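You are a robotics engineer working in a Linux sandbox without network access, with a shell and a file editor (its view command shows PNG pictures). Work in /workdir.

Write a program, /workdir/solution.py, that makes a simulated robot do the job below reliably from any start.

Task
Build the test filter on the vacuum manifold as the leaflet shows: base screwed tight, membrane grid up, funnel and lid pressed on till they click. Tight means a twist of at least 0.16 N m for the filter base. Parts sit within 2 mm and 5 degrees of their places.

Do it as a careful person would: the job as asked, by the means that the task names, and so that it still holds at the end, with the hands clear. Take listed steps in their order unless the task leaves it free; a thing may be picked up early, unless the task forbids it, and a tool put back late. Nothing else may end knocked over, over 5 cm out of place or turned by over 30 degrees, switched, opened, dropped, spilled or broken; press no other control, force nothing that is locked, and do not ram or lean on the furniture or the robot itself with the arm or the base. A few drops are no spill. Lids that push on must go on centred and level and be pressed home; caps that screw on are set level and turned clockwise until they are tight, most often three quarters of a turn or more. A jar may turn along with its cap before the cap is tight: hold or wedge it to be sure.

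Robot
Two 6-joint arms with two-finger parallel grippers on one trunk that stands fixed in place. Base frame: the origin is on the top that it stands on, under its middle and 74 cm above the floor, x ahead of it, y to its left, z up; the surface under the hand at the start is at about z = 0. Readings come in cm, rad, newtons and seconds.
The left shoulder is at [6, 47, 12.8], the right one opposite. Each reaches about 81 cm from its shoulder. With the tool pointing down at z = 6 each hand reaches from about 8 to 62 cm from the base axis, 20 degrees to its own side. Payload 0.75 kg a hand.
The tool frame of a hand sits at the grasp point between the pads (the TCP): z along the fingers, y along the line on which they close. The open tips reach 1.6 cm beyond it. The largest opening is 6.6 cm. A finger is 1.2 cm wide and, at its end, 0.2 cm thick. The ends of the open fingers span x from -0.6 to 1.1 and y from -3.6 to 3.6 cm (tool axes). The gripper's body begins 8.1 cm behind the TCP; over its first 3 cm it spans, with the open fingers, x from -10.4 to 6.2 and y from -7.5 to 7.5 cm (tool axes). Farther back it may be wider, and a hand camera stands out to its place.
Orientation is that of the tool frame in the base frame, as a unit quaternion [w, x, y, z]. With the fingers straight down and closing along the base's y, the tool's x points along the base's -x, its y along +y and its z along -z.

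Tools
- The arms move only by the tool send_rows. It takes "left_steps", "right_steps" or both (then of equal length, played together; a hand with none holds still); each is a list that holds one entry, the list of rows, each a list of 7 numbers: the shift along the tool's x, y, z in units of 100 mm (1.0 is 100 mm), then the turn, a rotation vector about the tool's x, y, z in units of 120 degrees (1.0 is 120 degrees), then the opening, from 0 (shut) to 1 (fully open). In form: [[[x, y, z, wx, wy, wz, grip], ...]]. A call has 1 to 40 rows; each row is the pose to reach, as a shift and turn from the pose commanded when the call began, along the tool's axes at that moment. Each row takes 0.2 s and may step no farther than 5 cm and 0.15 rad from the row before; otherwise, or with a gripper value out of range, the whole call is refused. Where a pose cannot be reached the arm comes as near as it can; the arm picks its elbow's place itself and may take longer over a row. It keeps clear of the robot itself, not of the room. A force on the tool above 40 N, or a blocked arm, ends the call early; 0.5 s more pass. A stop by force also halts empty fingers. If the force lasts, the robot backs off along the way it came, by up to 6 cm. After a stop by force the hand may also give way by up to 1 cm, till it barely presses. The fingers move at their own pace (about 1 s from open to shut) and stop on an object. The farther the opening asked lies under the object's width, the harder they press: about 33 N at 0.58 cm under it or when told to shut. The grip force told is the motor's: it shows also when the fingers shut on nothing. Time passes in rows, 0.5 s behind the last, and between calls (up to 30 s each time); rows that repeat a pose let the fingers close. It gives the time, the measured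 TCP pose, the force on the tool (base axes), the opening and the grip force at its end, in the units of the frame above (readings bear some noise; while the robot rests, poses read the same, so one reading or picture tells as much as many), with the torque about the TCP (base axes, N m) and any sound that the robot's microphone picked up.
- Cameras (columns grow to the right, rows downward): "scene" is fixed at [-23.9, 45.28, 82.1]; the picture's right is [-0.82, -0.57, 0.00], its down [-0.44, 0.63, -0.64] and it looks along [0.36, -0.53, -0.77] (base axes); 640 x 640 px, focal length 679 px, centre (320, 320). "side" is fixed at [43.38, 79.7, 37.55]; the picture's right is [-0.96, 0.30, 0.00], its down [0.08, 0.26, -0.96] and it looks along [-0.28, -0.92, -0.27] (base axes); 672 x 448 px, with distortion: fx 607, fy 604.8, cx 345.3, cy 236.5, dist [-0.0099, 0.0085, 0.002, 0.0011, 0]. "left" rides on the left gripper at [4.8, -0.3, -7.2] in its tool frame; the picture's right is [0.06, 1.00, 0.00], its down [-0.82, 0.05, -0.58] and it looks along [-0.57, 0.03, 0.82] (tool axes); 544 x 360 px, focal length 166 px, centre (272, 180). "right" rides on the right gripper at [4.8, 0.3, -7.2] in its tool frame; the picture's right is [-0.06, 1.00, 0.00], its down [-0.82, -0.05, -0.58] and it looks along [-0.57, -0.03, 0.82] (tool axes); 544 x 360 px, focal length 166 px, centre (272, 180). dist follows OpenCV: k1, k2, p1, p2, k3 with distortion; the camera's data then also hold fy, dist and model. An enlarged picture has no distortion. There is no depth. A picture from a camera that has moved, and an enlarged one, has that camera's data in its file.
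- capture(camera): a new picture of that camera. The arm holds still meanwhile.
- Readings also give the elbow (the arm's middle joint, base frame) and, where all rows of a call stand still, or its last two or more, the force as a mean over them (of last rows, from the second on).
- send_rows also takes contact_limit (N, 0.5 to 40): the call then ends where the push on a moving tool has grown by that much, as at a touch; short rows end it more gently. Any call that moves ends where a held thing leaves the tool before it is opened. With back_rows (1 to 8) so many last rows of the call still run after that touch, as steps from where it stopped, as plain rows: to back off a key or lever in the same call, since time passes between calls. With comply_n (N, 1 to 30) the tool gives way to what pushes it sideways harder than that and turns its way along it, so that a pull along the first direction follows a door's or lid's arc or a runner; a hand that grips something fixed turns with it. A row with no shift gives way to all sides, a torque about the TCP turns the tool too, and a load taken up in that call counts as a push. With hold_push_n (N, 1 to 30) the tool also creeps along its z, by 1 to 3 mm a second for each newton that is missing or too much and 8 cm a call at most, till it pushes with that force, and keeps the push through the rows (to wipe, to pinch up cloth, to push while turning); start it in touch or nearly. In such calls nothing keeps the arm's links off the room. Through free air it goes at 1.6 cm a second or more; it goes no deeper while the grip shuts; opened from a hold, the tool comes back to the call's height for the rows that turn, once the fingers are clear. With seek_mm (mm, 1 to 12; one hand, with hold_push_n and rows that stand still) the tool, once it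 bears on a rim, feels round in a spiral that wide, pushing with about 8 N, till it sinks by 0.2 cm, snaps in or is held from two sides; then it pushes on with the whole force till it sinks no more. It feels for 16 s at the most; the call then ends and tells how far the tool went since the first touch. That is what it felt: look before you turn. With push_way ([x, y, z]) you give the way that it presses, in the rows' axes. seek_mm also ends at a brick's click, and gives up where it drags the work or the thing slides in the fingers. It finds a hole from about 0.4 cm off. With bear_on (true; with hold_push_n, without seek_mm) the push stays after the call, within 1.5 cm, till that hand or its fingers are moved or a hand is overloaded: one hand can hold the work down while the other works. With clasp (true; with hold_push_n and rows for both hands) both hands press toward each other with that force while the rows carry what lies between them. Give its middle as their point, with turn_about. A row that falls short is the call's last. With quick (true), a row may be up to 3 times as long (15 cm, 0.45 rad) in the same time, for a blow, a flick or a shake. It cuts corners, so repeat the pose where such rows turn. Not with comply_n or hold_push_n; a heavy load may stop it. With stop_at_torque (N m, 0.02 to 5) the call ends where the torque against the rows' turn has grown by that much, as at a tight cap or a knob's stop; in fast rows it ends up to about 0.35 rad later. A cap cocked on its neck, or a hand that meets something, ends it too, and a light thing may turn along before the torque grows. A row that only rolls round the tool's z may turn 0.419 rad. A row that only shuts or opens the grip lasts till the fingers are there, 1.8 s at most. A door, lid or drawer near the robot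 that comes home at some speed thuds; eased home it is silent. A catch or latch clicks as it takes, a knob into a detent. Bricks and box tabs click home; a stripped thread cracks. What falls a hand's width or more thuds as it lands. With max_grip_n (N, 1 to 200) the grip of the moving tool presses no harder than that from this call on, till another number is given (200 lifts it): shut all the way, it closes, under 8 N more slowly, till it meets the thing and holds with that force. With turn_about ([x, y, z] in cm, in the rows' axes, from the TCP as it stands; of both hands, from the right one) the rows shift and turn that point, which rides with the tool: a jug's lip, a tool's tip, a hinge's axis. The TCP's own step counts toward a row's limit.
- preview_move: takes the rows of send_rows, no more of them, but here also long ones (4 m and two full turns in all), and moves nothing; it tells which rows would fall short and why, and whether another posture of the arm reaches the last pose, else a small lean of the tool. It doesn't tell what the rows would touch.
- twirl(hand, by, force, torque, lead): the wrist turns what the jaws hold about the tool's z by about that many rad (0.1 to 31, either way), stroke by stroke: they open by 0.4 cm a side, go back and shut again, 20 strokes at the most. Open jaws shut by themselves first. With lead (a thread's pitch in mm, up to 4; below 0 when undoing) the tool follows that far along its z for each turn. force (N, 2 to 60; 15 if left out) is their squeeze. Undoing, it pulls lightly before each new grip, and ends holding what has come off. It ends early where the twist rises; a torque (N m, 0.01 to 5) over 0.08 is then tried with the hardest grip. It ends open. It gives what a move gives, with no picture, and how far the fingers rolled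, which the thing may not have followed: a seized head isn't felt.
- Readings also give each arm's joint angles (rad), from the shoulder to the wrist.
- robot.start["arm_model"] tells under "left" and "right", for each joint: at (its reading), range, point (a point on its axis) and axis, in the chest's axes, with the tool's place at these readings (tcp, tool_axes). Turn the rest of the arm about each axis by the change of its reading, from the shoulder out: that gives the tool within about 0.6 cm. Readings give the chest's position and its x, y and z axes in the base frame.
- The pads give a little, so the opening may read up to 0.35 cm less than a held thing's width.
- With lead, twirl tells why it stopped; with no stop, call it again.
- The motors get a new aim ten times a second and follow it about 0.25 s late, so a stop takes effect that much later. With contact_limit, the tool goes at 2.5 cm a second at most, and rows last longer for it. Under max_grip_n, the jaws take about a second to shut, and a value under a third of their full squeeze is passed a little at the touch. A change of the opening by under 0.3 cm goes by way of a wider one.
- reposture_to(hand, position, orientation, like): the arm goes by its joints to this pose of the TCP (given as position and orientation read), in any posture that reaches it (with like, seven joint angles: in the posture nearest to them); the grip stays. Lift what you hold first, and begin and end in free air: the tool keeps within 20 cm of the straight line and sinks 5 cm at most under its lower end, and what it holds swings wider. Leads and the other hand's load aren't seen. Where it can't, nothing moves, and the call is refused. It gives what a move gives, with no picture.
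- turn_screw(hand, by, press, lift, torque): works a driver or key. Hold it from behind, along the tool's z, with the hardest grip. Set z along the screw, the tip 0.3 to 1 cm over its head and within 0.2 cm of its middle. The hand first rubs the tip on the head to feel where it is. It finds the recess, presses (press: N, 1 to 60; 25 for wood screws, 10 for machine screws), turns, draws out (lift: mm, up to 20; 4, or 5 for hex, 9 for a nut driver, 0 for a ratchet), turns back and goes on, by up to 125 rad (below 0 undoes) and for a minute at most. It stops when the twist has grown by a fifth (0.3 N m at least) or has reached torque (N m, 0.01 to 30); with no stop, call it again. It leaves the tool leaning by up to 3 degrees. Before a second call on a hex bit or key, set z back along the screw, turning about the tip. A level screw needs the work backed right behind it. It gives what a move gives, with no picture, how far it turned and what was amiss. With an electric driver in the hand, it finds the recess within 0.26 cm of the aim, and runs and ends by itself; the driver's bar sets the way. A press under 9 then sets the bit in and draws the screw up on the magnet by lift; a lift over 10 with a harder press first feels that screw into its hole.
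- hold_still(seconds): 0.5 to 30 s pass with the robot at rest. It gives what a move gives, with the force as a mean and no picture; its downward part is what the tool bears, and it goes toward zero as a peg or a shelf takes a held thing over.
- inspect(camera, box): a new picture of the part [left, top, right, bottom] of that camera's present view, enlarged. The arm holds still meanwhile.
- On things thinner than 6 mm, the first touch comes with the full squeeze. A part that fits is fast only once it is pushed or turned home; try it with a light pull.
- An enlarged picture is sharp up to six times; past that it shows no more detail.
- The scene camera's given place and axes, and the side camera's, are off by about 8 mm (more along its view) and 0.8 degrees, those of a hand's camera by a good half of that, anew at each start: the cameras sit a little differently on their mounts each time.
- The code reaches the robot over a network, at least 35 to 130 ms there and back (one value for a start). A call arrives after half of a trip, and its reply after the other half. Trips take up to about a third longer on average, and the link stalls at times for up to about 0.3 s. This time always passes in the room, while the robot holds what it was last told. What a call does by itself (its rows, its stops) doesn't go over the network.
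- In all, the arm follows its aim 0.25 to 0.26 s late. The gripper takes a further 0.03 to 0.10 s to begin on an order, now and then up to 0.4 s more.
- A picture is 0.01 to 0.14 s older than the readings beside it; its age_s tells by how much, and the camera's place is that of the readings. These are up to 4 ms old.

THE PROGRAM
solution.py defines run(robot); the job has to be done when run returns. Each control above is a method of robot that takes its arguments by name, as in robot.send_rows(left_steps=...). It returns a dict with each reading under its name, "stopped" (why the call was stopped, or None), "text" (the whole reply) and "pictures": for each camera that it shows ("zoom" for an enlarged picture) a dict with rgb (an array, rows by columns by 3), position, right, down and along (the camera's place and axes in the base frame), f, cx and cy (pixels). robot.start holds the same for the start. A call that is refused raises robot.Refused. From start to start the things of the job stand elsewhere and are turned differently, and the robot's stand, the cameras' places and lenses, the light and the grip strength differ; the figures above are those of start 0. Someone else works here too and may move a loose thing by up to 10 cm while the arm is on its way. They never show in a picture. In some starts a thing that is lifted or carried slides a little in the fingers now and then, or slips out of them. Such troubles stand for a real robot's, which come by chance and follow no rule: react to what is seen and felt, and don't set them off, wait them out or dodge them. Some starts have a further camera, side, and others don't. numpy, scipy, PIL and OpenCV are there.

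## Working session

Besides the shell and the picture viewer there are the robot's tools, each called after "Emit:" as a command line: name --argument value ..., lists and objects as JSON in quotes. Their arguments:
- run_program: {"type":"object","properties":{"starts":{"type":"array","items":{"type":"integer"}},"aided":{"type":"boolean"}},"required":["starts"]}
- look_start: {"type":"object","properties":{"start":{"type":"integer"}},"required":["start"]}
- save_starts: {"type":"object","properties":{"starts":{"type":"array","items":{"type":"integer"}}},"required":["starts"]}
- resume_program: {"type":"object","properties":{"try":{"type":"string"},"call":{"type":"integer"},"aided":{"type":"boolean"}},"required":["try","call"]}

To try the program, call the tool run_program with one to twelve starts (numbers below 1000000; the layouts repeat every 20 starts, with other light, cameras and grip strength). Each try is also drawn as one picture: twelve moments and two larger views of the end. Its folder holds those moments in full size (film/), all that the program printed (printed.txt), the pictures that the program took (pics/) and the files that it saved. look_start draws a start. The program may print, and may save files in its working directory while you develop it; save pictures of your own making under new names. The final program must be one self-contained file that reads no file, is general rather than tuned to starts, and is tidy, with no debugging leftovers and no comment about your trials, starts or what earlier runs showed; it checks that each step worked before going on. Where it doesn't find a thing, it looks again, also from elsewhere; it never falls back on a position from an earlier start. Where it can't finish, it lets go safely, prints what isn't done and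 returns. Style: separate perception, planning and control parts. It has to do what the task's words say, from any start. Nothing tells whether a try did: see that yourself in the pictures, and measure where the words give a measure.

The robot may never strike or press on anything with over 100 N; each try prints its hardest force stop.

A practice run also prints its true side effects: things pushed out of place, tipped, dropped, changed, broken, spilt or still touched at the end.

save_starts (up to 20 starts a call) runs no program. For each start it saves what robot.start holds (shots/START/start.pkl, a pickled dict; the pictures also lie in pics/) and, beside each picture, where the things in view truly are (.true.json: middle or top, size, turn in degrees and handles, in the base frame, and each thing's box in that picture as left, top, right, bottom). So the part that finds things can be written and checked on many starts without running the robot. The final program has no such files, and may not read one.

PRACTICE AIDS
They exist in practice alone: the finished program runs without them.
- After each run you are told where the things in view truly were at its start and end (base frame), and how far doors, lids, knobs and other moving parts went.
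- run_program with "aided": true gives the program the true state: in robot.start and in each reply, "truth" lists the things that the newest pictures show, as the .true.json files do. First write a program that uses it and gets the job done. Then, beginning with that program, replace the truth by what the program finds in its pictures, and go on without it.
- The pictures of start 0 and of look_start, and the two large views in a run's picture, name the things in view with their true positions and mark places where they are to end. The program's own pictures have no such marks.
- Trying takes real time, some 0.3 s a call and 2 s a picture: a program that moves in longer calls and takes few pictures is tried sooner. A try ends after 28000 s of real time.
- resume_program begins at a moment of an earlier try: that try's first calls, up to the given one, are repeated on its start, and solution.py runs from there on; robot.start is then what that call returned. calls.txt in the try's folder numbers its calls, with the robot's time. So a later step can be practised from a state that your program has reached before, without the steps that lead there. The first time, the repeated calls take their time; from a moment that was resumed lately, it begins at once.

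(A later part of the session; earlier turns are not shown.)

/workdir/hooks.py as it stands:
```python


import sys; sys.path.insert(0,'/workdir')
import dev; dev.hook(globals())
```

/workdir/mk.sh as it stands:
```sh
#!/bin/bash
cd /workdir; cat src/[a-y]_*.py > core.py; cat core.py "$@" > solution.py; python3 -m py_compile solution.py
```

```bash
cd /workdir && cat src/g_job.py
```

```text
# ======================================================================================
# Control: the job
# ======================================================================================

LOOKOUTS = (((22, 32), 45), ((24, 20), -140), ((20, 12), 100), ((26, 26), -40))    # place and roll (degrees)
TIGHT = 0.22                # N m
SWING = 1.35                # of the wrist to either side, when it turns the base
PUSHES = (4, 7, 10, 13, 16, 20, 25)
PUSHED_IN = (BASE, FUNNEL)  # the other parts sink into their seats by themselves
SNAPS = {FUNNEL: 1, LID: 2}
ATTEMPTS = 12


@dataclass
class Load:
    arm: Arm
    part: Part
    hold: np.ndarray
    resting: bool = True        # it would stay where it is if the fingers opened

    @property
    def pose(self):
        return self.arm.pose @ inverse(self.hold)


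class Job:
    def __init__(self, robot):
        self.link = Link(robot)
        self.arms = {hand: Arm(self.link, hand) for hand in FEET}
        self.builder = None                 # the arm nearer to the manifold
        self.bench = Bench()
        self.scene_shift = np.eye(4)        # corrects the scene camera's place
        self.load = None

    # ---- finding things ---------------------------------------------------------------

    def scene(self, picture=None):
        picture = picture or self.link.call("capture", camera="scene")["pictures"]["scene"]
        return View(picture, bench_colour(picture["rgb"]), self.scene_shift @ camera_pose(picture))

    def nearer_arm(self, pose):
        return self.arms["left" if pose[1, 3] > 0 else "right"]

    def prepare(self):
        """Parks the arms, measures their cameras, and finds the manifold, the easel and the parts."""
        for arm in self.arms.values():
            arm.follow([make_pose((-4, 0, 4)) @ arm.pose, arm.home])
            if not arm.calibrate():
                raise Trouble(f"the {arm.hand} camera does not show the fingertips")
        bench, view = self.bench, self.scene()
        manifold, easel = search_manifold(view), search_easel(view)
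        bench.easel, guess = easel_blocks(easel), manifold
        for _ in range(3):
            self.builder = arm = self.nearer_arm(guess)
            self.clear_away(arm)
            self.travel(arm, pointing_down(guess[:3, 3] * (1, 1, 0) + (1, 0, 21), 0))
            close_view = arm.look()
            fit = arm.measure_manifold(search_manifold(close_view), bench.built, 2.0)
            guess = fit.pose
            if fit.support > 0.7 and self.nearer_arm(guess) is arm:
                break
        else:
            raise Trouble("the manifold was not found")
        shift = (guess[:3, 3] - manifold[:3, 3]) * (1, 1, 0)
        self.scene_shift = make_pose(shift * (np.linalg.norm(shift) < 7))
        bench.manifold, bench.easel = guess, easel_blocks(self.scene_shift @ easel)
        view.camera = self.scene_shift @ view.camera
        bench.note_parts(view)
        bench.note_parts(self.scene(self.link.start["pictures"]["scene"]))
        bench.note_parts(close_view, guess[:3, 3])

    def locate(self, part):
        """Where a loose part lies; if that is not known, looks from above and then with each hand."""
        bench = self.bench
        bench.note_parts(self.scene())
        if part not in bench.spots:
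            self.clear_away()
            bench.note_parts(self.scene())
        for (x, y), roll in LOOKOUTS:
            for hand, side in (("left", 1), ("right", -1)):
                if part not in bench.spots:
                    arm, place = self.arms[hand], np.array([x, side * y, 22.0])
                    self.clear_away(arm)
                    self.travel(arm, pointing_down(place, bearing(hand, place) - side * np.radians(roll)))
                    bench.note_parts(arm.look())
        if part not in bench.spots:
            bench.misses = []
            bench.loose.remove(part)
            raise Trouble("it was not found on the bench")
        return bench.spots[part]

    def measure_seat(self, part, search=0.6):
        fit = self.builder.measure_manifold(self.bench.manifold, self.bench.built, search, self.load)
        if fit.support < 0.6:
            raise Trouble("the manifold is not seen clearly")
        self.bench.manifold = fit.pose
        return self.bench.seat(part)

    def measure_hold(self):
        """Measures how the carried part lies in the fingers now."""
        load = self.load
        fit = load.arm.measure_part(load.part, load.pose, 0.3, 0.03, 0.6)
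        if fit.support < 0.4 or load.arm.width < load.part.grip[0] - 0.8:
            raise Trouble("it is not in the fingers as it was")
        load.hold = inverse(fit.pose) @ load.arm.pose
        return load.hold

    def find_on_stack(self, part):
        """The part's pose, if it lies on or about its seat."""
        arm = self.builder
        lookout = tool_pose(self.bench.seat(part), 0, raised(plain_hold(part), part.height - part.grip[1] + 2))
        if aside(arm.pose, lookout) > 1.5:
            self.clear_away(arm)
            self.travel(arm, lookout)
        elif abs(yaw_of(arm.pose)) > 0.1:
            arm.follow([halfway(arm.hand, arm.pose, lookout, lookout[:3, 3]), lookout])
        seat = self.measure_seat(part, 1.2)
        for search in (1.2, 3.0):
            fit = arm.measure_part(part, seat, 0.7, 0.1, search)
            if fit.support > 0.5:
                return fit.pose
        return None

    # ---- moving about -----------------------------------------------------------------

    def find_route(self, arm, goal, onward=(), tries=8):
        points, lowest = gripper_points(arm.width), FUNNEL.height + TIP + 2
        if self.load and self.load.arm is arm:
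            points = np.vstack([points, apply(inverse(self.load.hold), part_body(self.load.part)[::3])])
            if all(part in self.bench.spots for part in self.bench.loose):
                lowest = self.load.hold[2, 3] + 3
        for route in route_choices(arm.hand, arm.pose, goal, self.bench.blocks(), points, lowest)[:tries]:
            objection = arm.preview(route + list(onward))
            if not objection:
                return route
            if onward and "no clear posture" in objection:
                break
        return None

    def travel(self, arm, goal):
        route = self.find_route(arm, goal, tries=20)
        if route is None:
            raise Trouble(f"the {arm.hand} arm has no clear route")
        arm.follow(route, 2.0 if self.load else 3.5)

    def clear_away(self, keep=None):
        for arm in self.arms.values():
            if arm is not keep and aside(arm.pose, arm.home) > 4:
                self.travel(arm, arm.home)

    def go_over(self, arm, part, spot, holds, height):
        """Brings the tool over a spot where it can come down with one of the holds; gives heading and hold."""
        self.clear_away(arm)
        for _, yaw, hold in stance_choices(arm.hand, spot, holds, self.bench.blocks(part)):
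            down = tool_pose(upright(spot), yaw, hold)
            above = raised(down, min(height, ceiling(arm.hand, spot) + 1 - down[2, 3]))
            route = self.find_route(arm, above, [down, raised(down, -0.5)])
            if route:
                arm.follow(route, 2.0 if self.load else 3.5)
                return yaw, hold
        return None

    # ---- picking up and putting down --------------------------------------------------

    def grasp(self, arm, part, pose, yaw, hold):
        """Comes down round a part that is in view, and grips it."""
        def aim():
            nonlocal pose
            fit = arm.measure_part(part, pose, 0.5, 0.03, 0.6)
            if fit.support < 0.45:
                raise Trouble("it is not seen clearly")
            pose = fit.pose
            return tool_pose(pose, yaw, hold)

        clear, goal = part.height - part.grip[1], tool_pose(pose, yaw, hold)
        if arm.pose[2, 3] - goal[2, 3] > clear + 3:
            arm.follow([over(goal, arm.pose, clear + 2)], 0.7)
        arm.guide(aim, [clear + 0.7] + [clear - 1.3] * (clear > 2) + [0.0], 0.08)
        arm.grip(0)
        if abs(arm.width - part.grip[0] + 0.15) > 0.4:
            raise Trouble("the fingers have missed it")
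        self.load = Load(arm, part, inverse(pose) @ arm.pose)

    def pick_up(self, part):
        bench, spot = self.bench, self.locate(part)
        arm = self.builder
        if ceiling(arm.hand, spot) < part.height + 6:
            arm = max(self.arms.values(), key=lambda arm: ceiling(arm.hand, spot))
        arm.grip(part.grip[0] + 2.4)
        holds = [plain_hold(part, slant) for slant in np.radians([0, 10, -10, 20, -20])]
        stance = self.go_over(arm, part, spot, holds, part.height - part.grip[1] + 6)
        if stance is None or part not in bench.note_parts(arm.look(), spot):
            bench.strike_out(part)
            raise Trouble("it is not to be had where it was seen")
        if np.linalg.norm(bench.spots[part] - spot) > 2.5:
            raise Trouble("it has been moved")
        fit = arm.measure_part(part, upright(bench.spots.pop(part)), (1.5, 1.5, 0.3), 0.05, 1.0)
        self.grasp(arm, part, fit.pose, *stance)
        bench.loose.remove(part)
        bench.misses = []
        self.lift(2)
        self.measure_hold()

    def lift(self, height):
        self.load.resting = False
        self.load.arm.settle(raised(self.load.arm.pose, height), 0.3, 0.5, 0.8)

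    def release(self):
        """Opens the fingers and draws them straight up, clear of the part."""
        arm, part, self.load = self.load.arm, self.load.part, None
        arm.grip(part.grip[0] + 2.4)
        arm.settle(raised(arm.pose, part.height - part.grip[1] + 1.5), 0.2, 0.6)

    def put_down(self):
        """Stands the carried part on a free spot that the building arm reaches."""
        arm, part = self.load.arm, self.load.part
        for spot in free_spots(part, {arm.hand, self.builder.hand}, self.bench.blocks())[:6]:
            stance = self.go_over(arm, part, spot, [self.load.hold], 3)
            if stance:
                break
        else:
            raise Trouble("there is no room to put it down")
        arm.settle(tool_pose(upright(spot + UP * 0.8), stance[0], self.load.hold), 0.3, 0.3, 1.0)
        arm.push(2)
        self.bench.loose.append(part)
        self.bench.spots[part] = spot
        self.release()

    def let_go(self):
        if self.load and self.load.resting:
            self.release()
        elif self.load:
            self.put_down()

    # ---- building ---------------------------------------------------------------------

    def take(self, part):
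        """Gets a good hold on the part with the building arm, wherever it is."""
        if not self.load and part not in self.bench.loose:
            pose = self.find_on_stack(part)
            if pose is None:
                self.bench.loose.append(part)
            else:
                return self.grasp(self.builder, part, pose, 0, plain_hold(part))
        for _ in range(4):
            if not self.load:
                self.pick_up(part)
            if self.load.arm is self.builder and lean(self.load.hold) < 0.07:
                return
            self.put_down()
        raise Trouble("the building arm gets no level hold on it")

    def misfit(self):
        """The carried part's pose, as seen from its seat."""
        self.measure_hold()
        return inverse(self.measure_seat(self.load.part)) @ self.load.pose

    def has_entered(self):
        misfit = self.misfit()
        return np.hypot(*misfit[:2, 3]) < 0.3 and misfit[2, 3] < self.load.part.entry - 0.12

    def set_on(self):
        """Lowers the carried part, centred and level, into its seat."""
        load, arm, part = self.load, self.load.arm, self.load.part

        def aim():
            # Low over the base, the disc's mirroring side cannot be told from the recess.
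            if part is not DISC or load.pose[2, 3] > self.bench.seat(part)[2, 3] + 1.0:
                self.measure_hold()
            return tool_pose(self.measure_seat(part) @ make_pose(UP * part.entry), 0, load.hold)

        if aside(load.pose, self.bench.seat(part)) > 1.5:
            self.lift(0)
            self.clear_away(arm)
            self.travel(arm, tool_pose(self.bench.seat(part) @ make_pose(UP * (part.entry + 3)), 0, load.hold))
            self.measure_seat(part, 2.0)
        elif part in PUSHED_IN and self.has_entered():
            return
        else:
            self.lift(1.5)
        goal = arm.guide(aim, (1.0, 0.25), 0.05)
        arm.settle(raised(goal, -min(part.entry - 0.15, 0.45)), 0.08, 0.12, 0.2, 0.9)
        if part in PUSHED_IN:
            arm.push(3)
            if not self.has_entered():
                arm.push(4, seek_mm=3)
                if not self.has_entered():
                    raise Trouble("it has not entered its seat")
        elif aside(arm.pose, aim()) > 0.25:
            raise Trouble("it has strayed from its seat")
        load.resting = True

    def stroke(self, way):
        """Grips the base anew and turns it, clockwise (1) or back (-1); tells how far it has gone."""
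        arm = self.builder
        arm.grip(OPENING)
        arm.roll(yaw_of(arm.pose) - way * SWING, 0.3)
        arm.grip(0)
        if arm.width < BASE.grip[0] - 0.8:
            raise Trouble("it is not in the fingers as it was")
        start = yaw_of(arm.pose)
        arm.roll(2 * way * SWING, 0.07, stop_at_torque=TIGHT if way > 0 else 3 * TIGHT)
        return abs(yaw_of(arm.pose) - start)

    def screw_tight(self):
        """Screws the base down till a new stroke is stopped at once; takes it off again if it jams."""
        arm = self.builder
        arm.roll(SWING, 0.07, stop_at_torque=TIGHT)
        for strokes in range(1, 15):
            if self.stroke(1) < 0.4:
                arm.grip(OPENING)
                arm.roll(yaw_of(arm.pose), 0.3)
                arm.grip(0)
                if self.misfit()[2, 3] < 0.35:
                    return
                for _ in range(strokes):
                    self.stroke(-1)
                break
        self.lift(1.5)
        raise Trouble("it does not go down its thread")

    def press_home(self, part):
        """Presses harder and harder, till the snap fits up to that part have been heard."""
        for force in PUSHES:
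            if self.link.snaps < SNAPS[part]:
                self.builder.push(force)

    def press_lid(self):
        """Presses on the knob with the fingertips: a gripped lid tears the funnel loose as it snaps."""
        arm, pose = self.builder, self.check_place(LID, 0.45)
        arm.grip(0)
        arm.settle(tool_pose(pose, 0, pointing_down((0.1, 0, LID.height + TIP + 0.2), 0)), 0.08, 0.15)
        self.press_home(LID)
        arm.settle(raised(arm.pose, 1.5), 0.3, 0.5)
        arm.grip(OPENING)

    def check_place(self, part, proud=0.2):
        """Looks that the part sits centred and level, and at most so far proud of its seat; gives its pose."""
        pose = self.find_on_stack(part)
        if pose is None:
            raise Trouble("it is not on its seat")
        misfit = inverse(self.bench.seat(part)) @ pose
        self.placed(misfit)
        if np.hypot(*misfit[:2, 3]) > 0.22 or not -0.3 < misfit[2, 3] < proud or lean(misfit) > 0.085:
            raise Trouble("it does not sit right")
        return pose

    def placed(self, misfit):
        pass

    def install(self, part):
        self.take(part)
        self.set_on()
        if part is BASE:
            self.screw_tight()
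        elif part is FUNNEL:
            self.press_home(part)
        self.release()
        if part is LID:
            self.press_lid()
        self.check_place(part)
        if self.link.snaps < SNAPS.get(part, 0):
            raise Trouble("it has not clicked")

    def recover(self, part):
        """After a step has failed: notes a lost part, and draws empty fingers back from the bench."""
        if self.load:
            arm = self.load.arm
            arm.grip(0)
            if arm.width > part.grip[0] - 0.8:
                return
            self.load = None
            if aside(arm.pose, self.bench.manifold) > 6:
                self.bench.loose.append(part)
        for arm in self.arms.values():
            if arm.opening < 0.5 or arm.pose[2, 3] < 12:
                arm.grip(OPENING)
                arm.settle(raised(arm.pose, 3), 0.3, 0.6)
                arm.follow([raised(arm.pose, 3)])
                self.bench.note_parts(arm.look(), arm.pose[:3, 3])

    def build(self):
        self.prepare()
        for part in PARTS:
            for attempt in range(ATTEMPTS):
                try:
                    if attempt % 3 == 0:
                        self.let_go()
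                    self.install(part)
                    break
                except Trouble as trouble:
                    print(f"{part.name}: {trouble}")
                    self.recover(part)
            else:
                raise Trouble(f"the {part.name} could not be fitted")
            self.bench.built.append(part)

    def finish(self):
        """Lets go of what is carried, and parks both arms."""
        self.let_go()
        self.clear_away()


def run(robot):
    job = Job(robot)
    for stage in (job.build, job.finish):
        try:
            stage()
        except Trouble as trouble:
            print(f"Stopped: {trouble}.")
    missing = [part.name for part in PARTS if part not in job.bench.built]
    print(f"Not done: {', '.join(missing)}." if missing else "The filter is built.")
```

```bash
cd /workdir && cat src/f_arm.py
```

```text
# ======================================================================================
# Control: one arm and its camera
# ======================================================================================


class Trouble(Exception):
    """A step has not worked."""


class Link:
    """Passes calls on to the robot, and counts the snap fits that are heard to be fast."""

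    def __init__(self, robot):
        self.robot, self.start, self.snaps = robot, robot.start, 0

    def call(self, name, **arguments):
        try:
            reply = getattr(self.robot, name)(**arguments)
        except self.robot.Refused as refusal:
            raise Trouble(f"the robot has refused a call ({refusal})") from refusal
        for sound in re.findall("snap|click|pop", " ".join(re.findall("heard:.*", reply["text"]))):
            self.snaps = max(self.snaps + (-1 if sound == "pop" else 1), 0)
        return reply


class Arm:
    def __init__(self, link, hand):
        self.link, self.hand, self.opening = link, hand, 1.0
        self.note(link.start)
        picture = link.start["pictures"][hand]
        self.mount = inverse(self.pose) @ camera_pose(picture)
        self.camera = self.mount            # in the frame of the fingers, once that is measured
        self.bench = bench_colour(picture["rgb"])
        self.wide = View(picture, self.bench, np.eye(4))
        self.home = pointing_down(FEET[hand] * (0, 0.9, 0) + (21, 0, 30), 0)

    def note(self, reply):
        w, *xyz = reply[f"{self.hand}_orientation"]
        self.pose = make_pose(reply[f"{self.hand}_position"], Rotation.from_quat([*xyz, w]).as_matrix())
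        self.width = reply[f"{self.hand}_width"]
        return reply

    # ---- moving -----------------------------------------------------------------------

    def steps(self, path, origin):
        rows, last = [], np.zeros(3)
        for leg in (inverse(origin) @ pose for pose in path):
            vector = turn_vector(leg[:3, :3])
            if np.linalg.norm(vector - last) > np.pi:       # more than half a turn from the origin
                vector *= 1 - 2 * np.pi / np.linalg.norm(vector)
            rows.append([*leg[:3, 3] / 10, *vector / (2 * np.pi / 3), self.opening])
            last = vector
        return {f"{self.hand}_steps": [np.array(rows).tolist()]}

    def send(self, path, origin, **options):
        return self.note(self.link.call("send_rows", **self.steps(path, origin), **options))

    def preview(self, route):
        """What the robot has against a route; nothing if it is in reach."""
        path = fill_in([self.pose] + route, 8.0, 0.5)
        text = self.link.call("preview_move", **self.steps(path, self.pose))["text"]
        return text if "fall short" in text else ""

    def follow(self, route, stride=3.0, **options):
        """Moves along straight legs through these poses."""
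        path = [self.pose] + fill_in([self.pose] + route, stride)
        for first in range(0, len(path) - 1, 40):
            reply = self.send(path[first + 1:first + 41], path[first], **options)
            if reply["stopped"]:
                raise Trouble(reply["stopped"])

    def settle(self, goal, across, along, stride=0.5, slack=2.6):
        """Creeps to a pose, against the joints' friction, till the readings agree with it.

        It rises or sinks in short strides, and only while it is in line with the goal. It gives
        up where it trails the way down by more than the slack.
        """
        start, asked = self.pose[2, 3], 0.0
        for _ in range(14 + int(abs(goal[2, 3] - start) / stride)):
            error = offset(self.pose, goal)
            if aside(self.pose, goal) < across and abs(error[2]) < along and np.linalg.norm(error[3:]) < 0.02:
                return
            step = error * (0.8, 0.8, 0.8, 0.4, 0.4, 0.7)
            step[2] = np.clip(step[2], -stride, stride) * (aside(self.pose, goal) < across + 0.12)
            asked += step[2]
            if self.pose[2, 3] - start - asked > slack:
                return
            self.follow([make_pose(self.pose[:3, 3] + step[:3], turn(step[3:]) @ self.pose[:3, :3])], 1.0)

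    def guide(self, aim, gaps, across):
        """Comes down to each of these heights over a goal that aim() measures anew; gives the goal."""
        goal = aim()
        for gap in gaps:
            for _ in range(3):
                self.settle(over(goal, self.pose, gap), across + 0.03 * gap, 0.12 + 0.1 * gap)
                goal = aim()
                if aside(self.pose, over(goal, self.pose, gap)) < 2 * across + 0.03 * gap:
                    break
        return goal

    def grip(self, width):
        self.opening = float(np.clip(width / OPENING, 0, 1))
        self.send([self.pose] * 3, self.pose)

    def push(self, force, **options):
        """Bears straight down with that force."""
        self.send([self.pose] * 7, self.pose, hold_push_n=force, push_way=(-self.pose[2, :3]).tolist(), **options)

    def roll(self, angle, pace, **options):
        """Turns clockwise about the tool's own axis, by that pace a row; tells whether it has been stopped."""
        angles = np.linspace(0, angle, int(abs(angle) / pace) + 2)[1:]
        path = [self.pose @ make_pose(rotation=turn((0, 0, angle))) for angle in angles]
        return bool(self.send(path, self.pose, **options)["stopped"])

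    # ---- looking ----------------------------------------------------------------------

    def look(self, points=None):
        """A view in the base frame as this arm reads it, enlarged about the points if any are given."""
        if points is None:
            picture = self.link.call("capture", camera=self.hand)["pictures"][self.hand]
        else:
            box = zoom_box(self.wide.project(apply(inverse(self.pose @ self.camera), points)), self.wide.size)
            picture = self.link.call("inspect", camera=self.hand, box=box)["pictures"]["zoom"]
        self.pose = camera_pose(picture) @ inverse(self.mount)
        return View(picture, self.bench, self.pose @ self.camera)

    def fingers(self):
        return [apply(self.pose, body) for body in finger_bodies(self.width)]

    def calibrate(self):
        """Measures where the camera sits from how it sees the open fingertips."""
        self.bench = bench_colour(self.look().rgb)
        view = self.look(apply(self.pose, [(x, y, z) for x in (-1, 2) for y in (-5, 5) for z in (-1, 2.5)]))
        fit = fit_shape(view, lambda eye: finger_contours(self.width), self.pose, 0.5, 0.008, 1.5)
        if fit.support > 0.6:
            self.camera = inverse(fit.pose) @ view.camera
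        return fit.support > 0.6

    def measure_part(self, part, guess, shift, tilt, search):
        view = self.look(apply(guess, part_body(part, 0.5 + 0.7 * search)))
        hidden = cover(view, [] if part is FUNNEL else self.fingers())
        return fit_shape(view, lambda eye: rim_contours(part.rims, eye), guess, shift, tilt, search, hidden)

    def measure_manifold(self, guess, built, search, load=None):
        """Fits the manifold's plate; then tilts that pose till the parts built on it fit as well."""
        view = self.look(apply(guess, rectangle(*PLATE[:2] + 1 + 0.6 * search, PLATE[2], 2)))
        carried = [apply(load.pose, part_body(load.part))] if load else []
        hidden = cover(view, self.fingers() + carried + [apply(guess, body) for body in manifold_bodies(built)])
        fit = fit_shape(view, lambda eye: plate_contours(), guess, (2, 2, 0.5), 0.1, search, hidden)
        if built:
            hidden = cover(view, self.fingers() + ([] if load and load.part is FUNNEL else carried))
            stack = refine_shape(view, lambda eye: stack_contours(built, eye), fit.pose, 0.01, 0.02,
                                 view.focal / 14, hidden)
            fit.pose = stack.pose if stack.count > 12 else fit.pose
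        return fit
```

```bash
cd /workdir && sed -i '1i import sys; sys.path.insert(0,"/workdir")' exp4.py && ./mk.sh exp4.py hooks.py && mkdir -p /tmp/sm && cd /tmp/sm && python3 -c "import runpy; d=runpy.run_path('/workdir/solution.py'); print('ok', 'run' in d)"; cd /workdir; cat dev.py; cat src/a_base.py src/b_shapes.py
```

```text
ok True
"""dev-only hooks: logs every call and saves every fit with an overlay"""
import pickle, cv2, numpy as np, os, sys, time
np.set_printoptions(precision=2, suppress=True, linewidth=170)
OUT=open('log.txt','a'); N=[0]; CALL=[0]; TRUTH={}
def pr(*a): print(f'[{CALL[0]}]',*a,file=OUT,flush=True)
def tr(part):
    t=TRUTH.get(part.name.split()[-1]); return '' if t is None else f"T{t['centre'][:2]} z{t['foot_top_z'][0]} tilt{t['tilt']} yaw{t['yaw']}"
KEYS=('position','orientation','ft_force','mean force','ft_torque','width','grip_force','joint angles','elbow')
class Spy:
    def __init__(s,r): s._r=r; s.start=r.start; s.Refused=r.Refused; s._t(r.start)
    def _t(s,r):
        for t in r.get('truth') or []: TRUTH[t['name'].split()[-1]]=t
    def __getattr__(s,n):
        def f(**k):
            r=getattr(s._r,n)(**k); CALL[0]+=1; s._t(r)
            ex=[l for l in r['text'].split('\n') if not l.startswith(('time','chest','left joints','right joints','every row','stops so far','stopped')) and not l.split(':')[0].endswith(KEYS)]
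            o={a:b for a,b in k.items() if 'steps' not in a and a not in('contact_limit','push_way')}
            if n=='preview_move':
                if ex: pr('preview',ex[0][22:100])
            elif n in('inspect','capture'):
                if 'heard' in r['text']: pr(n,[l for l in ex if 'heard' in l])
            else:
                h='left' if 'left_steps' in k or k.get('hand')=='left' else 'right'
                if ex or r['stopped'] or o: pr('CALL',n if n!='send_rows' else '',o or '',('STOP '+r['stopped']) if r['stopped'] else '',[e[:120] for e in ex] or '',*[r.get(f'{h}_{x}','') for x in('position','ft_force','ft_torque','width')])
                else: pr('      .',h[0],len(k[h+'_steps'][0]),*[r.get(f'{h}_{x}','') for x in('position','ft_force','ft_torque','width')])
            return r
        return f
def hook(G):
    fit=G['fit_shape']
    def fit_shape(view,shape,guess,shift,tilt,search=0.0,hidden=None,**k):
        F=fit(view,shape,guess,shift,tilt,search,hidden,**k); N[0]+=1; fr=sys._getframe(1); part=fr.f_locals.get('part')
        what=part.name.split()[-1] if part else fr.f_code.co_name.split('_')[-1]
        name=f'f{N[0]:03d}_{what}_{fr.f_back.f_code.co_name}'; img=cv2.resize(view.rgb[:,:,::-1],None,fx=2,fy=2,interpolation=cv2.INTER_CUBIC)
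        cs=shape(G['apply'](G['inverse'](F.pose),view.camera[:3,3]))
        for c in cs:
            U=view.project(G['apply'](F.pose,c.points)); H=view.sample(hidden,U) if hidden is not None else 0*U[:,0]
            for u,h in zip(U,H):
                if np.all(abs(u)<1e4): cv2.circle(img,tuple(int(x) for x in np.round(((u+0.5)*2-0.5)*16)),24,(255,255,0) if h>.5 else (0,0,255),-1,cv2.LINE_AA,4)
        cv2.putText(img,f'{F.support:.2f} {F.count}',(5,60),0,1,(0,255,255),2); cv2.imwrite(name+'.jpg',img,[cv2.IMWRITE_JPEG_QUALITY,80])
        arm=fr.f_locals.get('self')
        pickle.dump(dict(pic=view.picture,bench=view.bench,camera=view.camera,guess=guess,pose=F.pose,hidden=None if hidden is None else np.packbits(hidden>.5),args=(shift,tilt,search),truth=dict(TRUTH),call=CALL[0],support=F.support,tool=getattr(arm,'pose',None),hand=getattr(arm,'hand',None),width=getattr(arm,'width',None)),open(name+'.pk','wb'))
        pr('  ',name,f'sup {F.support:.2f} n {F.count}','pos',F.pose[:3,3],'d',F.pose[:3,3]-guess[:3,3],'tilt',np.degrees(G['turn_between'](G['UP'],F.pose[:3,2]))[:2].round(1),tr(part) if part else '')
        return F
    G['fit_shape']=fit_shape
    init=G['View'].__init__
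    def vinit(s,picture,bench,camera=None): init(s,picture,bench,camera); s.picture=picture; s.bench=bench
    G['View'].__init__=vinit
    def wrap(cls,name,after=None,before=None):
        f=getattr(G.get(cls),name,None)
        if f is None: return
        def g(s,*a,**k):
            c=CALL[0]
            if before: before(s,*a,**k)
            try: r=f(s,*a,**k)
            except G['Trouble'] as t:
                if not getattr(t,'seen',0): t.seen=1; pr('!!!',name,t)
                raise
            if after: after(s,r,CALL[0]-c,*a,**k)
            return r
        setattr(G[cls],name,g)
    deg=lambda P:np.degrees(P[:2,2]).round(1)
    wrap('Arm','settle',lambda s,r,n,goal,*a,**k:pr('   settle',n,'err mm',(G['offset'](goal,s.pose)[:3]*10).round(1),'deg %.1f'%np.degrees(np.linalg.norm(G['offset'](goal,s.pose)[3:]))))
    cur=[None]
    def begin(s,p): cur[0]=p; pr('=====',p.name,tr(p))
    wrap('Job','install',before=begin)
    wrap('Job','go_over',lambda s,r,n,arm,part,spot,*a:pr('over',arm.hand,spot,r and 'yaw %.0f lean %.0f'%(np.degrees(r[0]),np.degrees(G['lean'](r[1]))),n,'calls'))
    wrap('Job','measure_hold',lambda s,r,n,*a,**k:pr('   hold',G['inverse'](s.load.hold)[:3,3],deg(G['inverse'](s.load.hold)),s.load.arm.width))
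    wrap('Job','misfit',lambda s,r,n,*a:pr('misfit',r[:3,3],deg(r),tr(s.load.part)))
    wrap('Job','placed',lambda s,r,n,m:pr('PLACED',m[:3,3],deg(m),'snaps',s.link.snaps,tr(cur[0])))
    wrap('Bench','note_parts',lambda s,r,n,*a:pr('seen',{p.name.split()[-1]:x[:2].round(1).tolist() for p,x in r.items()}))
    for n in('stroke','put_down','set_on','recover','grasp','release','prepare','finish'): wrap('Job',n,before=lambda s,*a,n=n,**k:pr(n))
    run=G['run']
    def run2(robot):
        t=time.time(); c=time.process_time()
        try: run(Spy(robot))
        finally: pr('END real %.0f cpu %.0f'%(time.time()-t,time.process_time()-c))
    G['run']=run2
"""Builds the test filter on the vacuum manifold.

The parts are found in the scene camera, then measured, held and guided with the hand
cameras: the outlines of the known shapes are fitted to enlarged pictures, so that the held
part and its seat are both known in the frame of the fingers, whatever the arm's own errors.

Lengths are in cm and angles in rad. A pose is a 4 x 4 matrix.
"""
import re
from dataclasses import dataclass, replace

import cv2
import numpy as np
from scipy.ndimage import gaussian_filter1d, maximum_filter
from scipy.spatial.transform import Rotation

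# ======================================================================================
# Geometry
# ======================================================================================

UP = np.array([0.0, 0.0, 1.0])
FINGERS_DOWN = np.diag([-1.0, 1.0, -1.0])


def make_pose(position=(0, 0, 0), rotation=np.eye(3)):
    pose = np.eye(4)
    pose[:3, :3], pose[:3, 3] = rotation, position
    return pose


def inverse(pose):
    return make_pose(-pose[:3, :3].T @ pose[:3, 3], pose[:3, :3].T)


def apply(pose, points):
    return np.asarray(points) @ pose[:3, :3].T + pose[:3, 3]


def turn(vector):
    return Rotation.from_rotvec(vector).as_matrix()


def turn_vector(rotation):
    return Rotation.from_matrix(rotation).as_rotvec()


def turn_between(a, b):
    """The smallest rotation vector that takes the unit vector a to b."""
    normal = np.cross(a, b)
    size = np.linalg.norm(normal)
    return normal * np.arctan2(size, a @ b) / max(size, 1e-12)


def offset(start, end):
    """The shift and the rotation vector from one pose to another."""
    return np.r_[end[:3, 3] - start[:3, 3], turn_vector(end[:3, :3] @ start[:3, :3].T)]


def upright(position, yaw=0.0):
    return make_pose(position, turn(UP * yaw))


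def pointing_down(position, yaw):
    return make_pose(position, turn(UP * yaw) @ FINGERS_DOWN)


def yaw_of(pose):
    """The heading of a thing that stands upright or of a tool that points down."""
    return np.arctan2(-pose[0, 1], pose[1, 1])


def aside(pose, other):
    """How far apart two poses are, seen from above."""
    return np.hypot(*(pose[:2, 3] - other[:2, 3]))


def lean(pose):
    """The angle between a pose's z axis and the vertical."""
    return np.arccos(min(abs(pose[2, 2]), 1.0))


def ramp(values, low, high):
    """0 at low, 1 at high, and level beyond both."""
    return np.clip((values - low) / (high - low), 0.0, 1.0)


# ======================================================================================
# The things of the job
# ======================================================================================


@dataclass(frozen=True)
class Rim:
    """A circular edge of a round part, and how it shows in a picture."""
    radius: float
    height: float
    side: str          # the stretch that shows: "all", "near" or "far"
    channel: str       # the colour channel that steps across it
    inside: int        # +1 where that channel is higher inside the circle, else -1
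    outline: bool = False


@dataclass(frozen=True)
class Part:
    name: str
    colour: str
    radius: float
    band: tuple        # the heights between which the part is that wide
    height: float
    grip: tuple        # its width where it is gripped, and the height of the fingertips there
    seat: float        # the height of its foot above the bench, once it is in place
    entry: float       # how far it sinks to there from where it first can touch
    rims: tuple


BASE = Part("filter base", "orange", 2.88, (2.1, 3.2), 3.6, (5.7, 1.05), 7.5, 1.45, (
    Rim(2.91, 3.15, "far", "orange", 1, True), Rim(2.9, 2.14, "near", "orange", 1, True),
    Rim(2.46, 3.57, "far", "orange", 1, True), Rim(2.44, 3.6, "near", "light", 1),
    Rim(2.125, 3.43, "far", "light", -1)))
DISC = Part("support disc", "steel", 2.1, (0.1, 0.9), 1.0, (4.2, 0.48), 10.72, 0.4, (
    Rim(2.09, 0.9, "far", "dull", 1, True), Rim(2.09, 0.9, "near", "plain", 1, True)))
RING = Part("membrane ring", "green", 2.44, (0.0, 1.0), 1.0, (4.9, 0.3), 11.1, 0.65, (
    Rim(2.425, 1.0, "far", "green", 1, True), Rim(2.425, 0.0, "near", "green", 1, True),
    Rim(2.13, 1.0, "near", "green", -1), Rim(2.13, 0.88, "far", "light", 1)))
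FUNNEL = Part("filter funnel", "clear", 2.87, (0.0, 7.5), 7.5, (5.7, 4.4), 10.7, 1.4, (
    Rim(2.89, 7.45, "far", "cool", 1, True), Rim(2.875, 1.3, "near", "cool", 1, True),
    Rim(2.16, 1.5, "far", "light", -1), Rim(2.555, 1.8, "far", "light", 1)))
LID = Part("vented lid", "blue", 2.95, (0.7, 1.05), 2.6, (1.8, 1.55), 17.55, 0.7, (
    Rim(2.9, 1.0, "far", "blue", 1, True), Rim(2.9, 0.7, "near", "blue", 1, True),
    Rim(0.9, 2.45, "far", "blue", -1), Rim(0.9, 1.1, "near", "blue", -1)))
PARTS = (BASE, DISC, RING, FUNNEL, LID)

PLATE = np.array([8.44, 4.96, 0.8])     # the manifold's plate: half length, half width, top
NIPPLE = 9.0                            # the top of its nipple
TAB = np.array([10.75, 1.2, 0.2])       # the lugs at its ends
EASEL = np.array([9.65, 21.0, 26.5])    # the leaflet's easel: half depth, half width, top


# One finger in the tool frame, with y counted from its pad: the corners of its tip's outline
# as the hand camera sees it, and its whole body.
FINGERTIP = np.array([(1.24, 0.86, -0.9), (0.62, 0.14, 1.6), (0.62, 0, 1.6), (-0.38, 0, 1.6), (-0.78, 0, -0.9)])
FINGER = np.vstack([FINGERTIP, [(2.25, 1.9, -4.5), (-1.75, 0, -4.5), (1.95, 0, -4.5), (-1.75, 1.9, -4.5)]])

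OPENING = 6.6                           # of the open fingers
TIP = 1.6                               # how far they reach beyond the TCP


def stack_top(built):
    return built[-1].seat + built[-1].height if built else NIPPLE
```

```bash
cd /workdir && cat src/c_view.py src/d_fit.py
```

```text
# ======================================================================================
# Perception: pictures and colours
# ======================================================================================


def log_colours(rgb):
    """Per pixel: log(red / green), log(blue / green) and log(green)."""
    logs = np.log(cv2.GaussianBlur(rgb.astype(np.float32), (0, 0), 0.7) + 4.0)
    return np.dstack([logs[..., 0] - logs[..., 1], logs[..., 2] - logs[..., 1], logs[..., 1]])


def bench_colour(rgb):
    """The pale green of the bench in a picture; other colours are judged against it."""
    colours = log_colours(rgb).reshape(-1, 3)
    red, blue, light = colours.T
    usable = (abs(red - blue) < 0.3) & (light > 3.9) & (red + blue > -0.45)
    greenest = np.percentile((red + blue)[usable], 4)
    return np.median(colours[usable & (red + blue < greenest + 0.06)], axis=0)


def camera_pose(picture):
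    axes = np.column_stack([picture["right"], picture["down"], picture["along"]])
    return make_pose(picture["position"], Rotation.from_matrix(axes).as_matrix())


def zoom_box(pixels, size):
    """The smallest box of the picture's own shape that holds these pixels."""
    low, high = np.clip([pixels.min(0), pixels.max(0)], 0, size)
    half = size * max(*((high - low) / size), 1 / 6) / 2
    middle = np.clip((low + high) / 2, half, size - half)
    return [int(round(edge)) for edge in (*(middle - half), *(middle + half))]


class View:
    """A picture, the pose of its camera, and the colour maps drawn from it."""

    def __init__(self, picture, bench, camera=None):
        self.rgb = picture["rgb"]
        self.camera = camera_pose(picture) if camera is None else camera
        self.focal = picture["f"]
        self.centre = np.array([picture["cx"], picture["cy"]]) - 0.5
        self.size = np.array(self.rgb.shape[1::-1])
        red, blue, light = np.moveaxis(log_colours(self.rgb) - bench.astype(np.float32), 2, 0)
        grey, warm = red + blue, red - blue
        bench_pixels = (abs(grey) < 0.05) & (abs(warm) < 0.1) & (light > -0.8)
        if bench_pixels.mean() > 0.05:
            light = light - np.median(light[bench_pixels])
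        lit = ramp(light, -1.05, -0.8)
        # Edge channels, scaled so that a clean edge is a step of about 1. Of several, any may show the edge.
        greyness, warmth = np.clip(grey, -0.1, 0.3) / 0.2, np.clip(warm, 0.05, 0.8) / 0.6
        self.channels = {
            "light": [np.exp(light) / 0.3], "dark": [np.clip(-light, 0.2, 1.4) / 0.8],
            "grey": [greyness], "cool": [np.clip(-warm, -0.025, 0.14) / 0.07],
            "green": [np.clip(-red, -0.1, 0.45) / 0.3], "orange": [warmth],
            "blue": [np.clip(-warm, 0, 0.9) / 0.7], "plain": [greyness, -warmth],
            "dull": [greyness, -warmth, -np.clip(light, -1, 0.3) / 0.5]}
        # Classes, from 0 to 1.
        self.classes = {
            "bench": ramp(abs(grey), 0.1, 0.05) * ramp(abs(warm), 0.2, 0.12) * ramp(light, -1.4, -1.1),
            "orange": ramp(warm, 0.5, 0.9), "blue": ramp(red, -0.05, -0.15) * ramp(blue, 0.2, 0.35),
            "green": ramp(grey, -0.12, -0.3), "lit": lit,
            "steel": ramp(grey, 0.1, 0.16) * ramp(abs(warm), 0.13, 0.08) * lit,
            "clear": ramp(grey, 0.04, 0.08) * ramp(grey, 0.24, 0.18) * ramp(warm, 0.02, -0.02)
            * ramp(warm, -0.2, -0.14) * lit,
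            "paper": ramp(grey, 0.1, 0.15) * ramp(warm, 0.05, 0.1) * ramp(warm, 0.35, 0.25) * lit}

    def project(self, points):
        local = apply(inverse(self.camera), points)
        return self.centre + self.focal * local[..., :2] / np.maximum(local[..., 2:], 1e-3)

    def lift(self, pixel, height):
        """The point at that height which a pixel shows."""
        ray = self.camera[:3, :3] @ np.r_[(pixel - self.centre) / self.focal, 1.0]
        return self.camera[:3, 3] + ray * (height - self.camera[2, 3]) / ray[2]

    def shows(self, pixels, margin=0):
        return np.all((pixels >= margin) & (pixels <= self.size - 1 - margin), axis=-1)

    @staticmethod
    def sample(image, pixels, outside=0.0):
        flat = np.clip(pixels, -1e4, 1e4).reshape(-1, 2).astype(np.float32)
        padded = np.pad(flat, ((0, -len(flat) % 1024), (0, 0))).reshape(-1, 1024, 2)
        values = cv2.remap(image.astype(np.float32), padded, None, cv2.INTER_LINEAR, borderValue=outside)
        return values.ravel()[:len(flat)].reshape(pixels.shape[:-1])

    def share(self, name, points, outside=0.0):
        """How far each of these points of the room shows the named class."""
        return self.sample(self.classes[name], self.project(points), outside)


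# ======================================================================================
# Perception: searching the bench
# ======================================================================================


def grid(low, high, step):
    xs, ys = (np.arange(a, b + 1e-6, step) for a, b in zip(low, high))
    return np.stack([*np.meshgrid(xs, ys, indexing="ij"), np.zeros((len(xs), len(ys)))], axis=-1)


def peaks(scores, spots, floor, count=4):
    """The best local maxima of a score map, as (score, spot)."""
    found = (scores == maximum_filter(scores, 9)) & (scores > floor)
    return [(scores[found][i], spots[found][i]) for i in np.argsort(-scores[found])[:count]]


def silhouette(part, spots, eye, grow):
    """Points along the outline that the part has from the eye at each spot, grown outward."""
    toward = eye - spots
    heading = np.arctan2(toward[..., 1], toward[..., 0])[..., None]
    reach = np.linalg.norm(toward[..., :2], axis=-1, keepdims=True)
    near = np.arccos(np.minimum(part.radius / np.maximum(reach, 1e-3), 1.0))
    around = np.linspace(-np.pi, np.pi, 20, endpoint=False) + 0 * heading
    heights = np.where(abs(around) < near, *part.band)
    if part is FUNNEL:
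        flank = np.tile(np.linspace(*part.band, 6)[1:-1], 2) + 0 * heading
        around = np.concatenate([around, near * np.repeat([-1, 1], 4)], axis=-1)
        heights = np.concatenate([heights, flank], axis=-1)
    radius = part.radius + grow
    offsets = [radius * np.cos(heading + around), radius * np.sin(heading + around), heights]
    return spots[..., None, :] + np.stack(offsets, axis=-1)


def search_part(view, part, spots):
    """Candidates for the part's foot among the spots: its colour within, the bench around."""
    eye = view.camera[:3, 3]
    inset = {RING: 0.2, FUNNEL: 0.5}.get(part, 0.35)
    edge = view.share(part.colour, silhouette(part, spots, eye, -inset))
    around = view.share("bench", silhouette(part, spots, eye, 0.55))
    core = silhouette(part, spots, eye, -1.1)
    filling = 1 - view.share("bench", core) if part is RING else view.share(part.colour, core)
    scores = (edge * around).mean(-1) * (0.3 + 0.7 * edge.mean(-1)) * filling.mean(-1)
    return peaks(scores, spots, 0.04)


def rectangle(half_length, half_width, height, count):
    along, across = np.linspace(-1, 1, 2 * count), np.linspace(-1, 1, count)
    points = [(half_length * a, half_width * s, height) for a in along for s in (-1, 1)]
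    return np.array(points + [(half_length * s, half_width * a, height) for a in across for s in (-1, 1)])


def search_shape(score, low, high, yaws, step):
    """The best (score, pose) of an upright shape over a region: a coarse pass, then a fine one."""
    for _ in range(2):
        spots = grid(low, high, step)
        scores = np.array([score(lambda points: spots[..., None, :] + points @ turn(UP * yaw).T)
                           for yaw in yaws])
        k, i, j = np.unravel_index(scores.argmax(), scores.shape)
        best = scores.max(), upright(spots[i, j], yaws[k])
        low, high = spots[i, j, :2] - 1.5 * step, spots[i, j, :2] + 1.5 * step
        yaws, step = yaws[k] + np.linspace(-1, 1, 9) * (yaws[1] - yaws[0]), step / 4
    return best


def search_manifold(view):
    inner = rectangle(PLATE[0] - 0.7, PLATE[1] - 0.7, PLATE[2], 6)
    outer = rectangle(PLATE[0] + 0.9, PLATE[1] + 0.9, PLATE[2] / 2, 6)

    def score(placed):
        steel = view.share("steel", placed(inner))
        return (steel * view.share("bench", placed(outer))).mean(-1) * steel.mean(-1)
    return search_shape(score, (6, -20), (32, 20), np.radians(np.arange(0, 180, 6)), 0.8)[1]


def search_easel(view):
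    """The easel's pose; its x axis points from the foot of the leaflet toward its back."""
    def face(rises, sides):
        return np.array([(EASEL[0] * (1.9 * r - 1), EASEL[1] * s, EASEL[2] * r) for r in rises for s in sides])
    inner = face((0.04, 0.2, 0.5, 0.9), np.linspace(-0.95, 0.95, 9))
    before = np.array([(-EASEL[0] - 1.2, EASEL[1] * s, 0) for s in np.linspace(-1, 1, 9)])
    outer = np.vstack([before, face((0.02, 0.08), (-1.06, 1.06))])

    def score(placed):
        return view.share("paper", placed(inner), 0.5).mean(-1) * view.share("bench", placed(outer), 0.4).mean(-1)
    yaws = np.radians(np.arange(-30, 31, 5))
    return max(search_shape(score, (25, -40), (65, 40), yaws, 1.5),
               search_shape(score, (-45, -40), (-5, 40), yaws + np.pi, 1.5), key=lambda found: found[0])[1]


# ======================================================================================
# Perception: fitting known shapes to a picture
# ======================================================================================


@dataclass
class Contour:
    """Points of an edge, in an order that has the inside on the left as the camera sees it."""
    points: np.ndarray
    tangents: np.ndarray
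    channel: str
    inside: int
    outline: bool = True


@dataclass
class Fit:
    pose: np.ndarray
    support: float     # the share of the edge points in sight that the picture bears out
    count: int         # how many these are


def line(start, end, channel, count):
    start, end = np.array(start, float), np.array(end, float)
    direction = (end - start) / np.linalg.norm(end - start)
    return Contour(np.linspace(start, end, count), np.tile(direction, (count, 1)), channel, 1)


def rim_contours(rims, eye):
    """The stretches of these rims that the eye sees, and the flanks of a tall part."""
    heading, contours = np.arctan2(eye[1], eye[0]), []

    def grazing(rim):
        return np.arccos(min(rim.radius / max(np.hypot(eye[0], eye[1]), 1e-3), 1.0))

    def points_of(rim, angles):
        return np.column_stack([rim.radius * np.cos(heading + angles), rim.radius * np.sin(heading + angles),
                                np.full(len(angles), rim.height)])

    for rim in rims:
        around = np.linspace(-np.pi, np.pi, int(24 + 24 * rim.radius), endpoint=False)
        seen = (rim.side == "all") | ((abs(around) < grazing(rim)) == (rim.side == "near"))
        points = points_of(rim, around)
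        for other in rims:
            if rim.outline and other.outline and other is not rim:
                crossing = eye + (points - eye) * (other.height - eye[2]) / (rim.height - eye[2])
                seen &= np.hypot(crossing[:, 0], crossing[:, 1]) > other.radius - 0.01
        if seen.any():
            tangents = np.cross(UP, points) / rim.radius
            contours.append(Contour(points[seen], tangents[seen], rim.channel, rim.inside, rim.outline))
    if rims[0].height - rims[-1].height > 4 and grazing(rims[0]) > 0.3:
        for side in (1, -1):
            ends = [points_of(rim, np.array([side * grazing(rim)]))[0] for rim in rims[1::-1]]
            contours.append(line(*ends[::side], rims[0].channel, 20))
    return contours


def plate_contours():
    (length, width, top), contours = PLATE, []
    for side in (1, -1):
        mirror = np.array([side, side, 1])
        for start, end, count in (((length - 0.4, width), (0.4 - length, width), 50),
                                  ((length, 0.4 - width), (length, -TAB[1] - 0.5), 14),
                                  ((length, TAB[1] + 0.5), (length, width - 0.4), 14)):
            contours.append(line(mirror * (*start, top), mirror * (*end, top), "grey", count))
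    return contours


def stack_contours(built, eye):
    """The outline of the highest fixed part on the manifold, in the manifold's frame."""
    part = FUNNEL if FUNNEL in built else BASE
    return rim_contours([replace(rim, height=rim.height + part.seat) for rim in part.rims if rim.outline], eye)


def project_contour(view, contour, pose):
    """A contour's points, their pixels, and its directions along and inward in the picture."""
    points = apply(pose, contour.points)
    pixels = view.project(points)
    along = view.project(points + 0.01 * contour.tangents @ pose[:3, :3].T) - pixels
    along /= np.maximum(np.linalg.norm(along, axis=1, keepdims=True), 1e-9)
    return points, pixels, along, along[:, ::-1] * (1, -1)


def find_edges(view, contour, pose, reach, hidden):
    """Looks across a contour for its edge. Gives points, normals, edge pixels, strengths, in sight."""
    points, pixels, along, normals = project_contour(view, contour, pose)
    steps = np.arange(-np.ceil(reach) - 4, np.ceil(reach) + 5)
    across = pixels[:, None] + steps[:, None] * normals[:, None]
    lanes = across + np.array([-2, 0, 2])[:, None, None, None] * along[:, None]
    profiles = [view.sample(channel, lanes).mean(0) for channel in view.channels[contour.channel]]
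    slope = np.max(4.5 * contour.inside * gaussian_filter1d(profiles, 1.2, axis=2, order=1), axis=0)
    free = view.shows(across, 4) & (view.sample(hidden, across) < 0.5)
    crest = (slope >= np.roll(slope, 1, 1)) & (slope > np.roll(slope, -1, 1)) & (abs(steps) <= reach + 0.5)
    merit = np.minimum(slope, 0.9 + 0.1 * slope) * crest * free * np.exp(-0.5 * (steps / reach) ** 2)
    best, each = np.clip(merit.argmax(1), 1, len(steps) - 2), np.arange(len(points))
    before, at, after = (slope[each, best + k] for k in (-1, 0, 1))
    found = steps[best] + np.clip(0.5 * (before - after) / np.minimum(before - 2 * at + after, -1e-6), -1, 1)
    strength = ramp(at, 0.15, 0.5) * (merit.max(1) > 0)
    return points, normals, pixels + found[:, None] * normals, strength, free[:, len(steps) // 2]


def slide_shape(view, contours, pose, search, slack, hidden):
    """Shifts a pose sideways, by up to search (px), to where its outline fits best."""
    steps = np.arange(-search, search + 1, slack / 2)
    shifts = np.stack(np.meshgrid(steps, steps), axis=-1).reshape(-1, 1, 2)
    score, middles = 0.0, []
    for contour in contours:
        points, pixels, _, normals = (x[::2] for x in project_contour(view, contour, pose))
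        within, without = pixels + shifts + slack * normals, pixels + shifts - slack * normals
        step = np.max([contour.inside * (view.sample(channel, within) - view.sample(channel, without))
                       for channel in view.channels[contour.channel]], axis=0)
        blind = np.maximum(view.sample(hidden, within, 1.0), view.sample(hidden, without, 1.0))
        score = score + np.where(blind > 0.5, 0.3, np.clip(step, -0.3, 0.8)).sum(1)
        middles.append(points)
    middle = np.vstack(middles).mean(0)
    moved = view.lift(view.project(middle) + shifts[np.argmax(score), 0], middle[2])
    return make_pose(moved - middle) @ pose


def fit_shape(view, shape, guess, shift, tilt, search, hidden=None):
    """Fits a shape's pose to the picture.

    shape(eye) gives the contours seen from an eye in the shape's frame. The pose may leave the
    guess by about shift and tilt. The outline is also sought as far as search to each side of
    the guess, and lower and higher.
    """
    hidden = np.zeros(view.rgb.shape[:2], np.float32) if hidden is None else hidden
    outline = [c for c in shape(apply(inverse(guess), view.camera[:3, 3])) if c.outline]
    depth = apply(inverse(view.camera) @ guess, np.vstack([c.points for c in outline]))[:, 2].mean()
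    per_cm = view.focal / max(depth, 3.0)
    best = refine_shape(view, shape, guess, shift, tilt, per_cm, hidden)
    for rise in (0, -0.5, 0.5, -1.0, -1.6):
        if best.support < 0.9:
            start = make_pose(UP * rise) @ guess
            start = slide_shape(view, outline, start, search * per_cm, max(0.2 * per_cm, 2.0), hidden)
            fit = refine_shape(view, shape, start, shift, tilt, per_cm, hidden)
            best = fit if fit.support > best.support + 0.03 else best
    return best


def refine_shape(view, shape, guess, shift, tilt, per_cm, hidden):
    """Draws the contours to the nearest edges, from a good guess."""
    pose = guess
    prior = np.diag(1 / np.r_[shift * np.ones(3), tilt * np.ones(3)] ** 2)
    for pixels in np.geomspace(max(0.3 * per_cm, 4.0), 2.5, 6):
        contours = [c for c in shape(apply(inverse(pose), view.camera[:3, 3])) if c.outline or pixels < 7]
        found = [find_edges(view, c, pose, pixels, hidden) for c in contours]
        points, normals, edges, strength, in_sight = (np.concatenate(x) for x in zip(*found))
        local = apply(inverse(pose), points)
        for scale in pixels * np.array([1.0, 0.6, 0.35, 0.25]):
            points = apply(pose, local)
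            here = view.project(points)
            errors = ((edges - here) * normals).sum(1)
            slopes = np.column_stack([((view.project(points + 1e-3 * axis) - here) * normals).sum(1) * 1e3
                                      for axis in np.eye(3)])
            jacobian = np.hstack([slopes, np.cross(points - pose[:3, 3], slopes)])
            trust = strength / (1 + (errors / scale) ** 2) ** 2 / (3 * scale) ** 2
            step = np.linalg.solve(jacobian.T @ (jacobian * trust[:, None]) + prior,
                                   jacobian.T @ (trust * errors) - prior @ offset(guess, pose))
            pose = make_pose(pose[:3, 3] + step[:3], turn(step[3:]) @ pose[:3, :3])
    good = in_sight & (strength > 0.2) & (abs(errors) < 1.5)
    return Fit(pose, good.sum() / max(in_sight.sum(), 1), int(good.sum()))


def finger_contours(opening):
    """The outline of the fingertips, in the tool frame."""
    contours = []
    for side in (1, -1):
        corners = (FINGERTIP + (0, opening / 2, 0)) * (1, side, 1)
        for first, count in ((0, 16), (2, 12), (3, 20)):
            start, end = corners[first:first + 2][::side]
            contours.append(line(0.92 * start + 0.08 * end, 0.08 * start + 0.92 * end, "dark", count))
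    return contours


def finger_bodies(opening):
    return [(FINGER + (0, opening / 2, 0)) * (1, side, 1) for side in (1, -1)]


def round_body(circles):
    around = np.linspace(0, 2 * np.pi, 24, endpoint=False)
    return np.array([(r * np.cos(a), r * np.sin(a), z) for r, z in circles for a in around])


def part_body(part, margin=0.0):
    circles = [(part.radius, z) for z in part.band] + [(rim.radius, rim.height) for rim in part.rims]
    return round_body([(r + margin, z) for r, z in circles + [(0.6 * part.radius, 0.0)]])


def manifold_bodies(built):
    """The pipe with its hose barb, and the nipple or the parts built on it."""
    pipe = [(x, 1.7 * np.cos(a), 4 + 1.7 * np.sin(a)) for x in (-7, 7) for a in np.arange(8) * np.pi / 4]
    top = stack_top(built)
    stack = round_body([(1.5, 5), (1.5, 7.8)] + ([(3.0, 10), (3.0, top)] if built else [(1.0, top)]))
    return [np.array(pipe + [(-10, 0, 4), (10, 0, 4)]), stack]


def cover(view, bodies, margin=5):
    """The pixels that these convex bodies hide."""
    mask = np.zeros(view.rgb.shape[:2], np.uint8)
    for body in bodies:
        cv2.fillConvexPoly(mask, cv2.convexHull(np.clip(view.project(body), -2e4, 2e4).astype(np.int32)), 1)
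    return cv2.dilate(mask, np.ones((2 * margin + 1,) * 2, np.uint8)).astype(np.float32)
```

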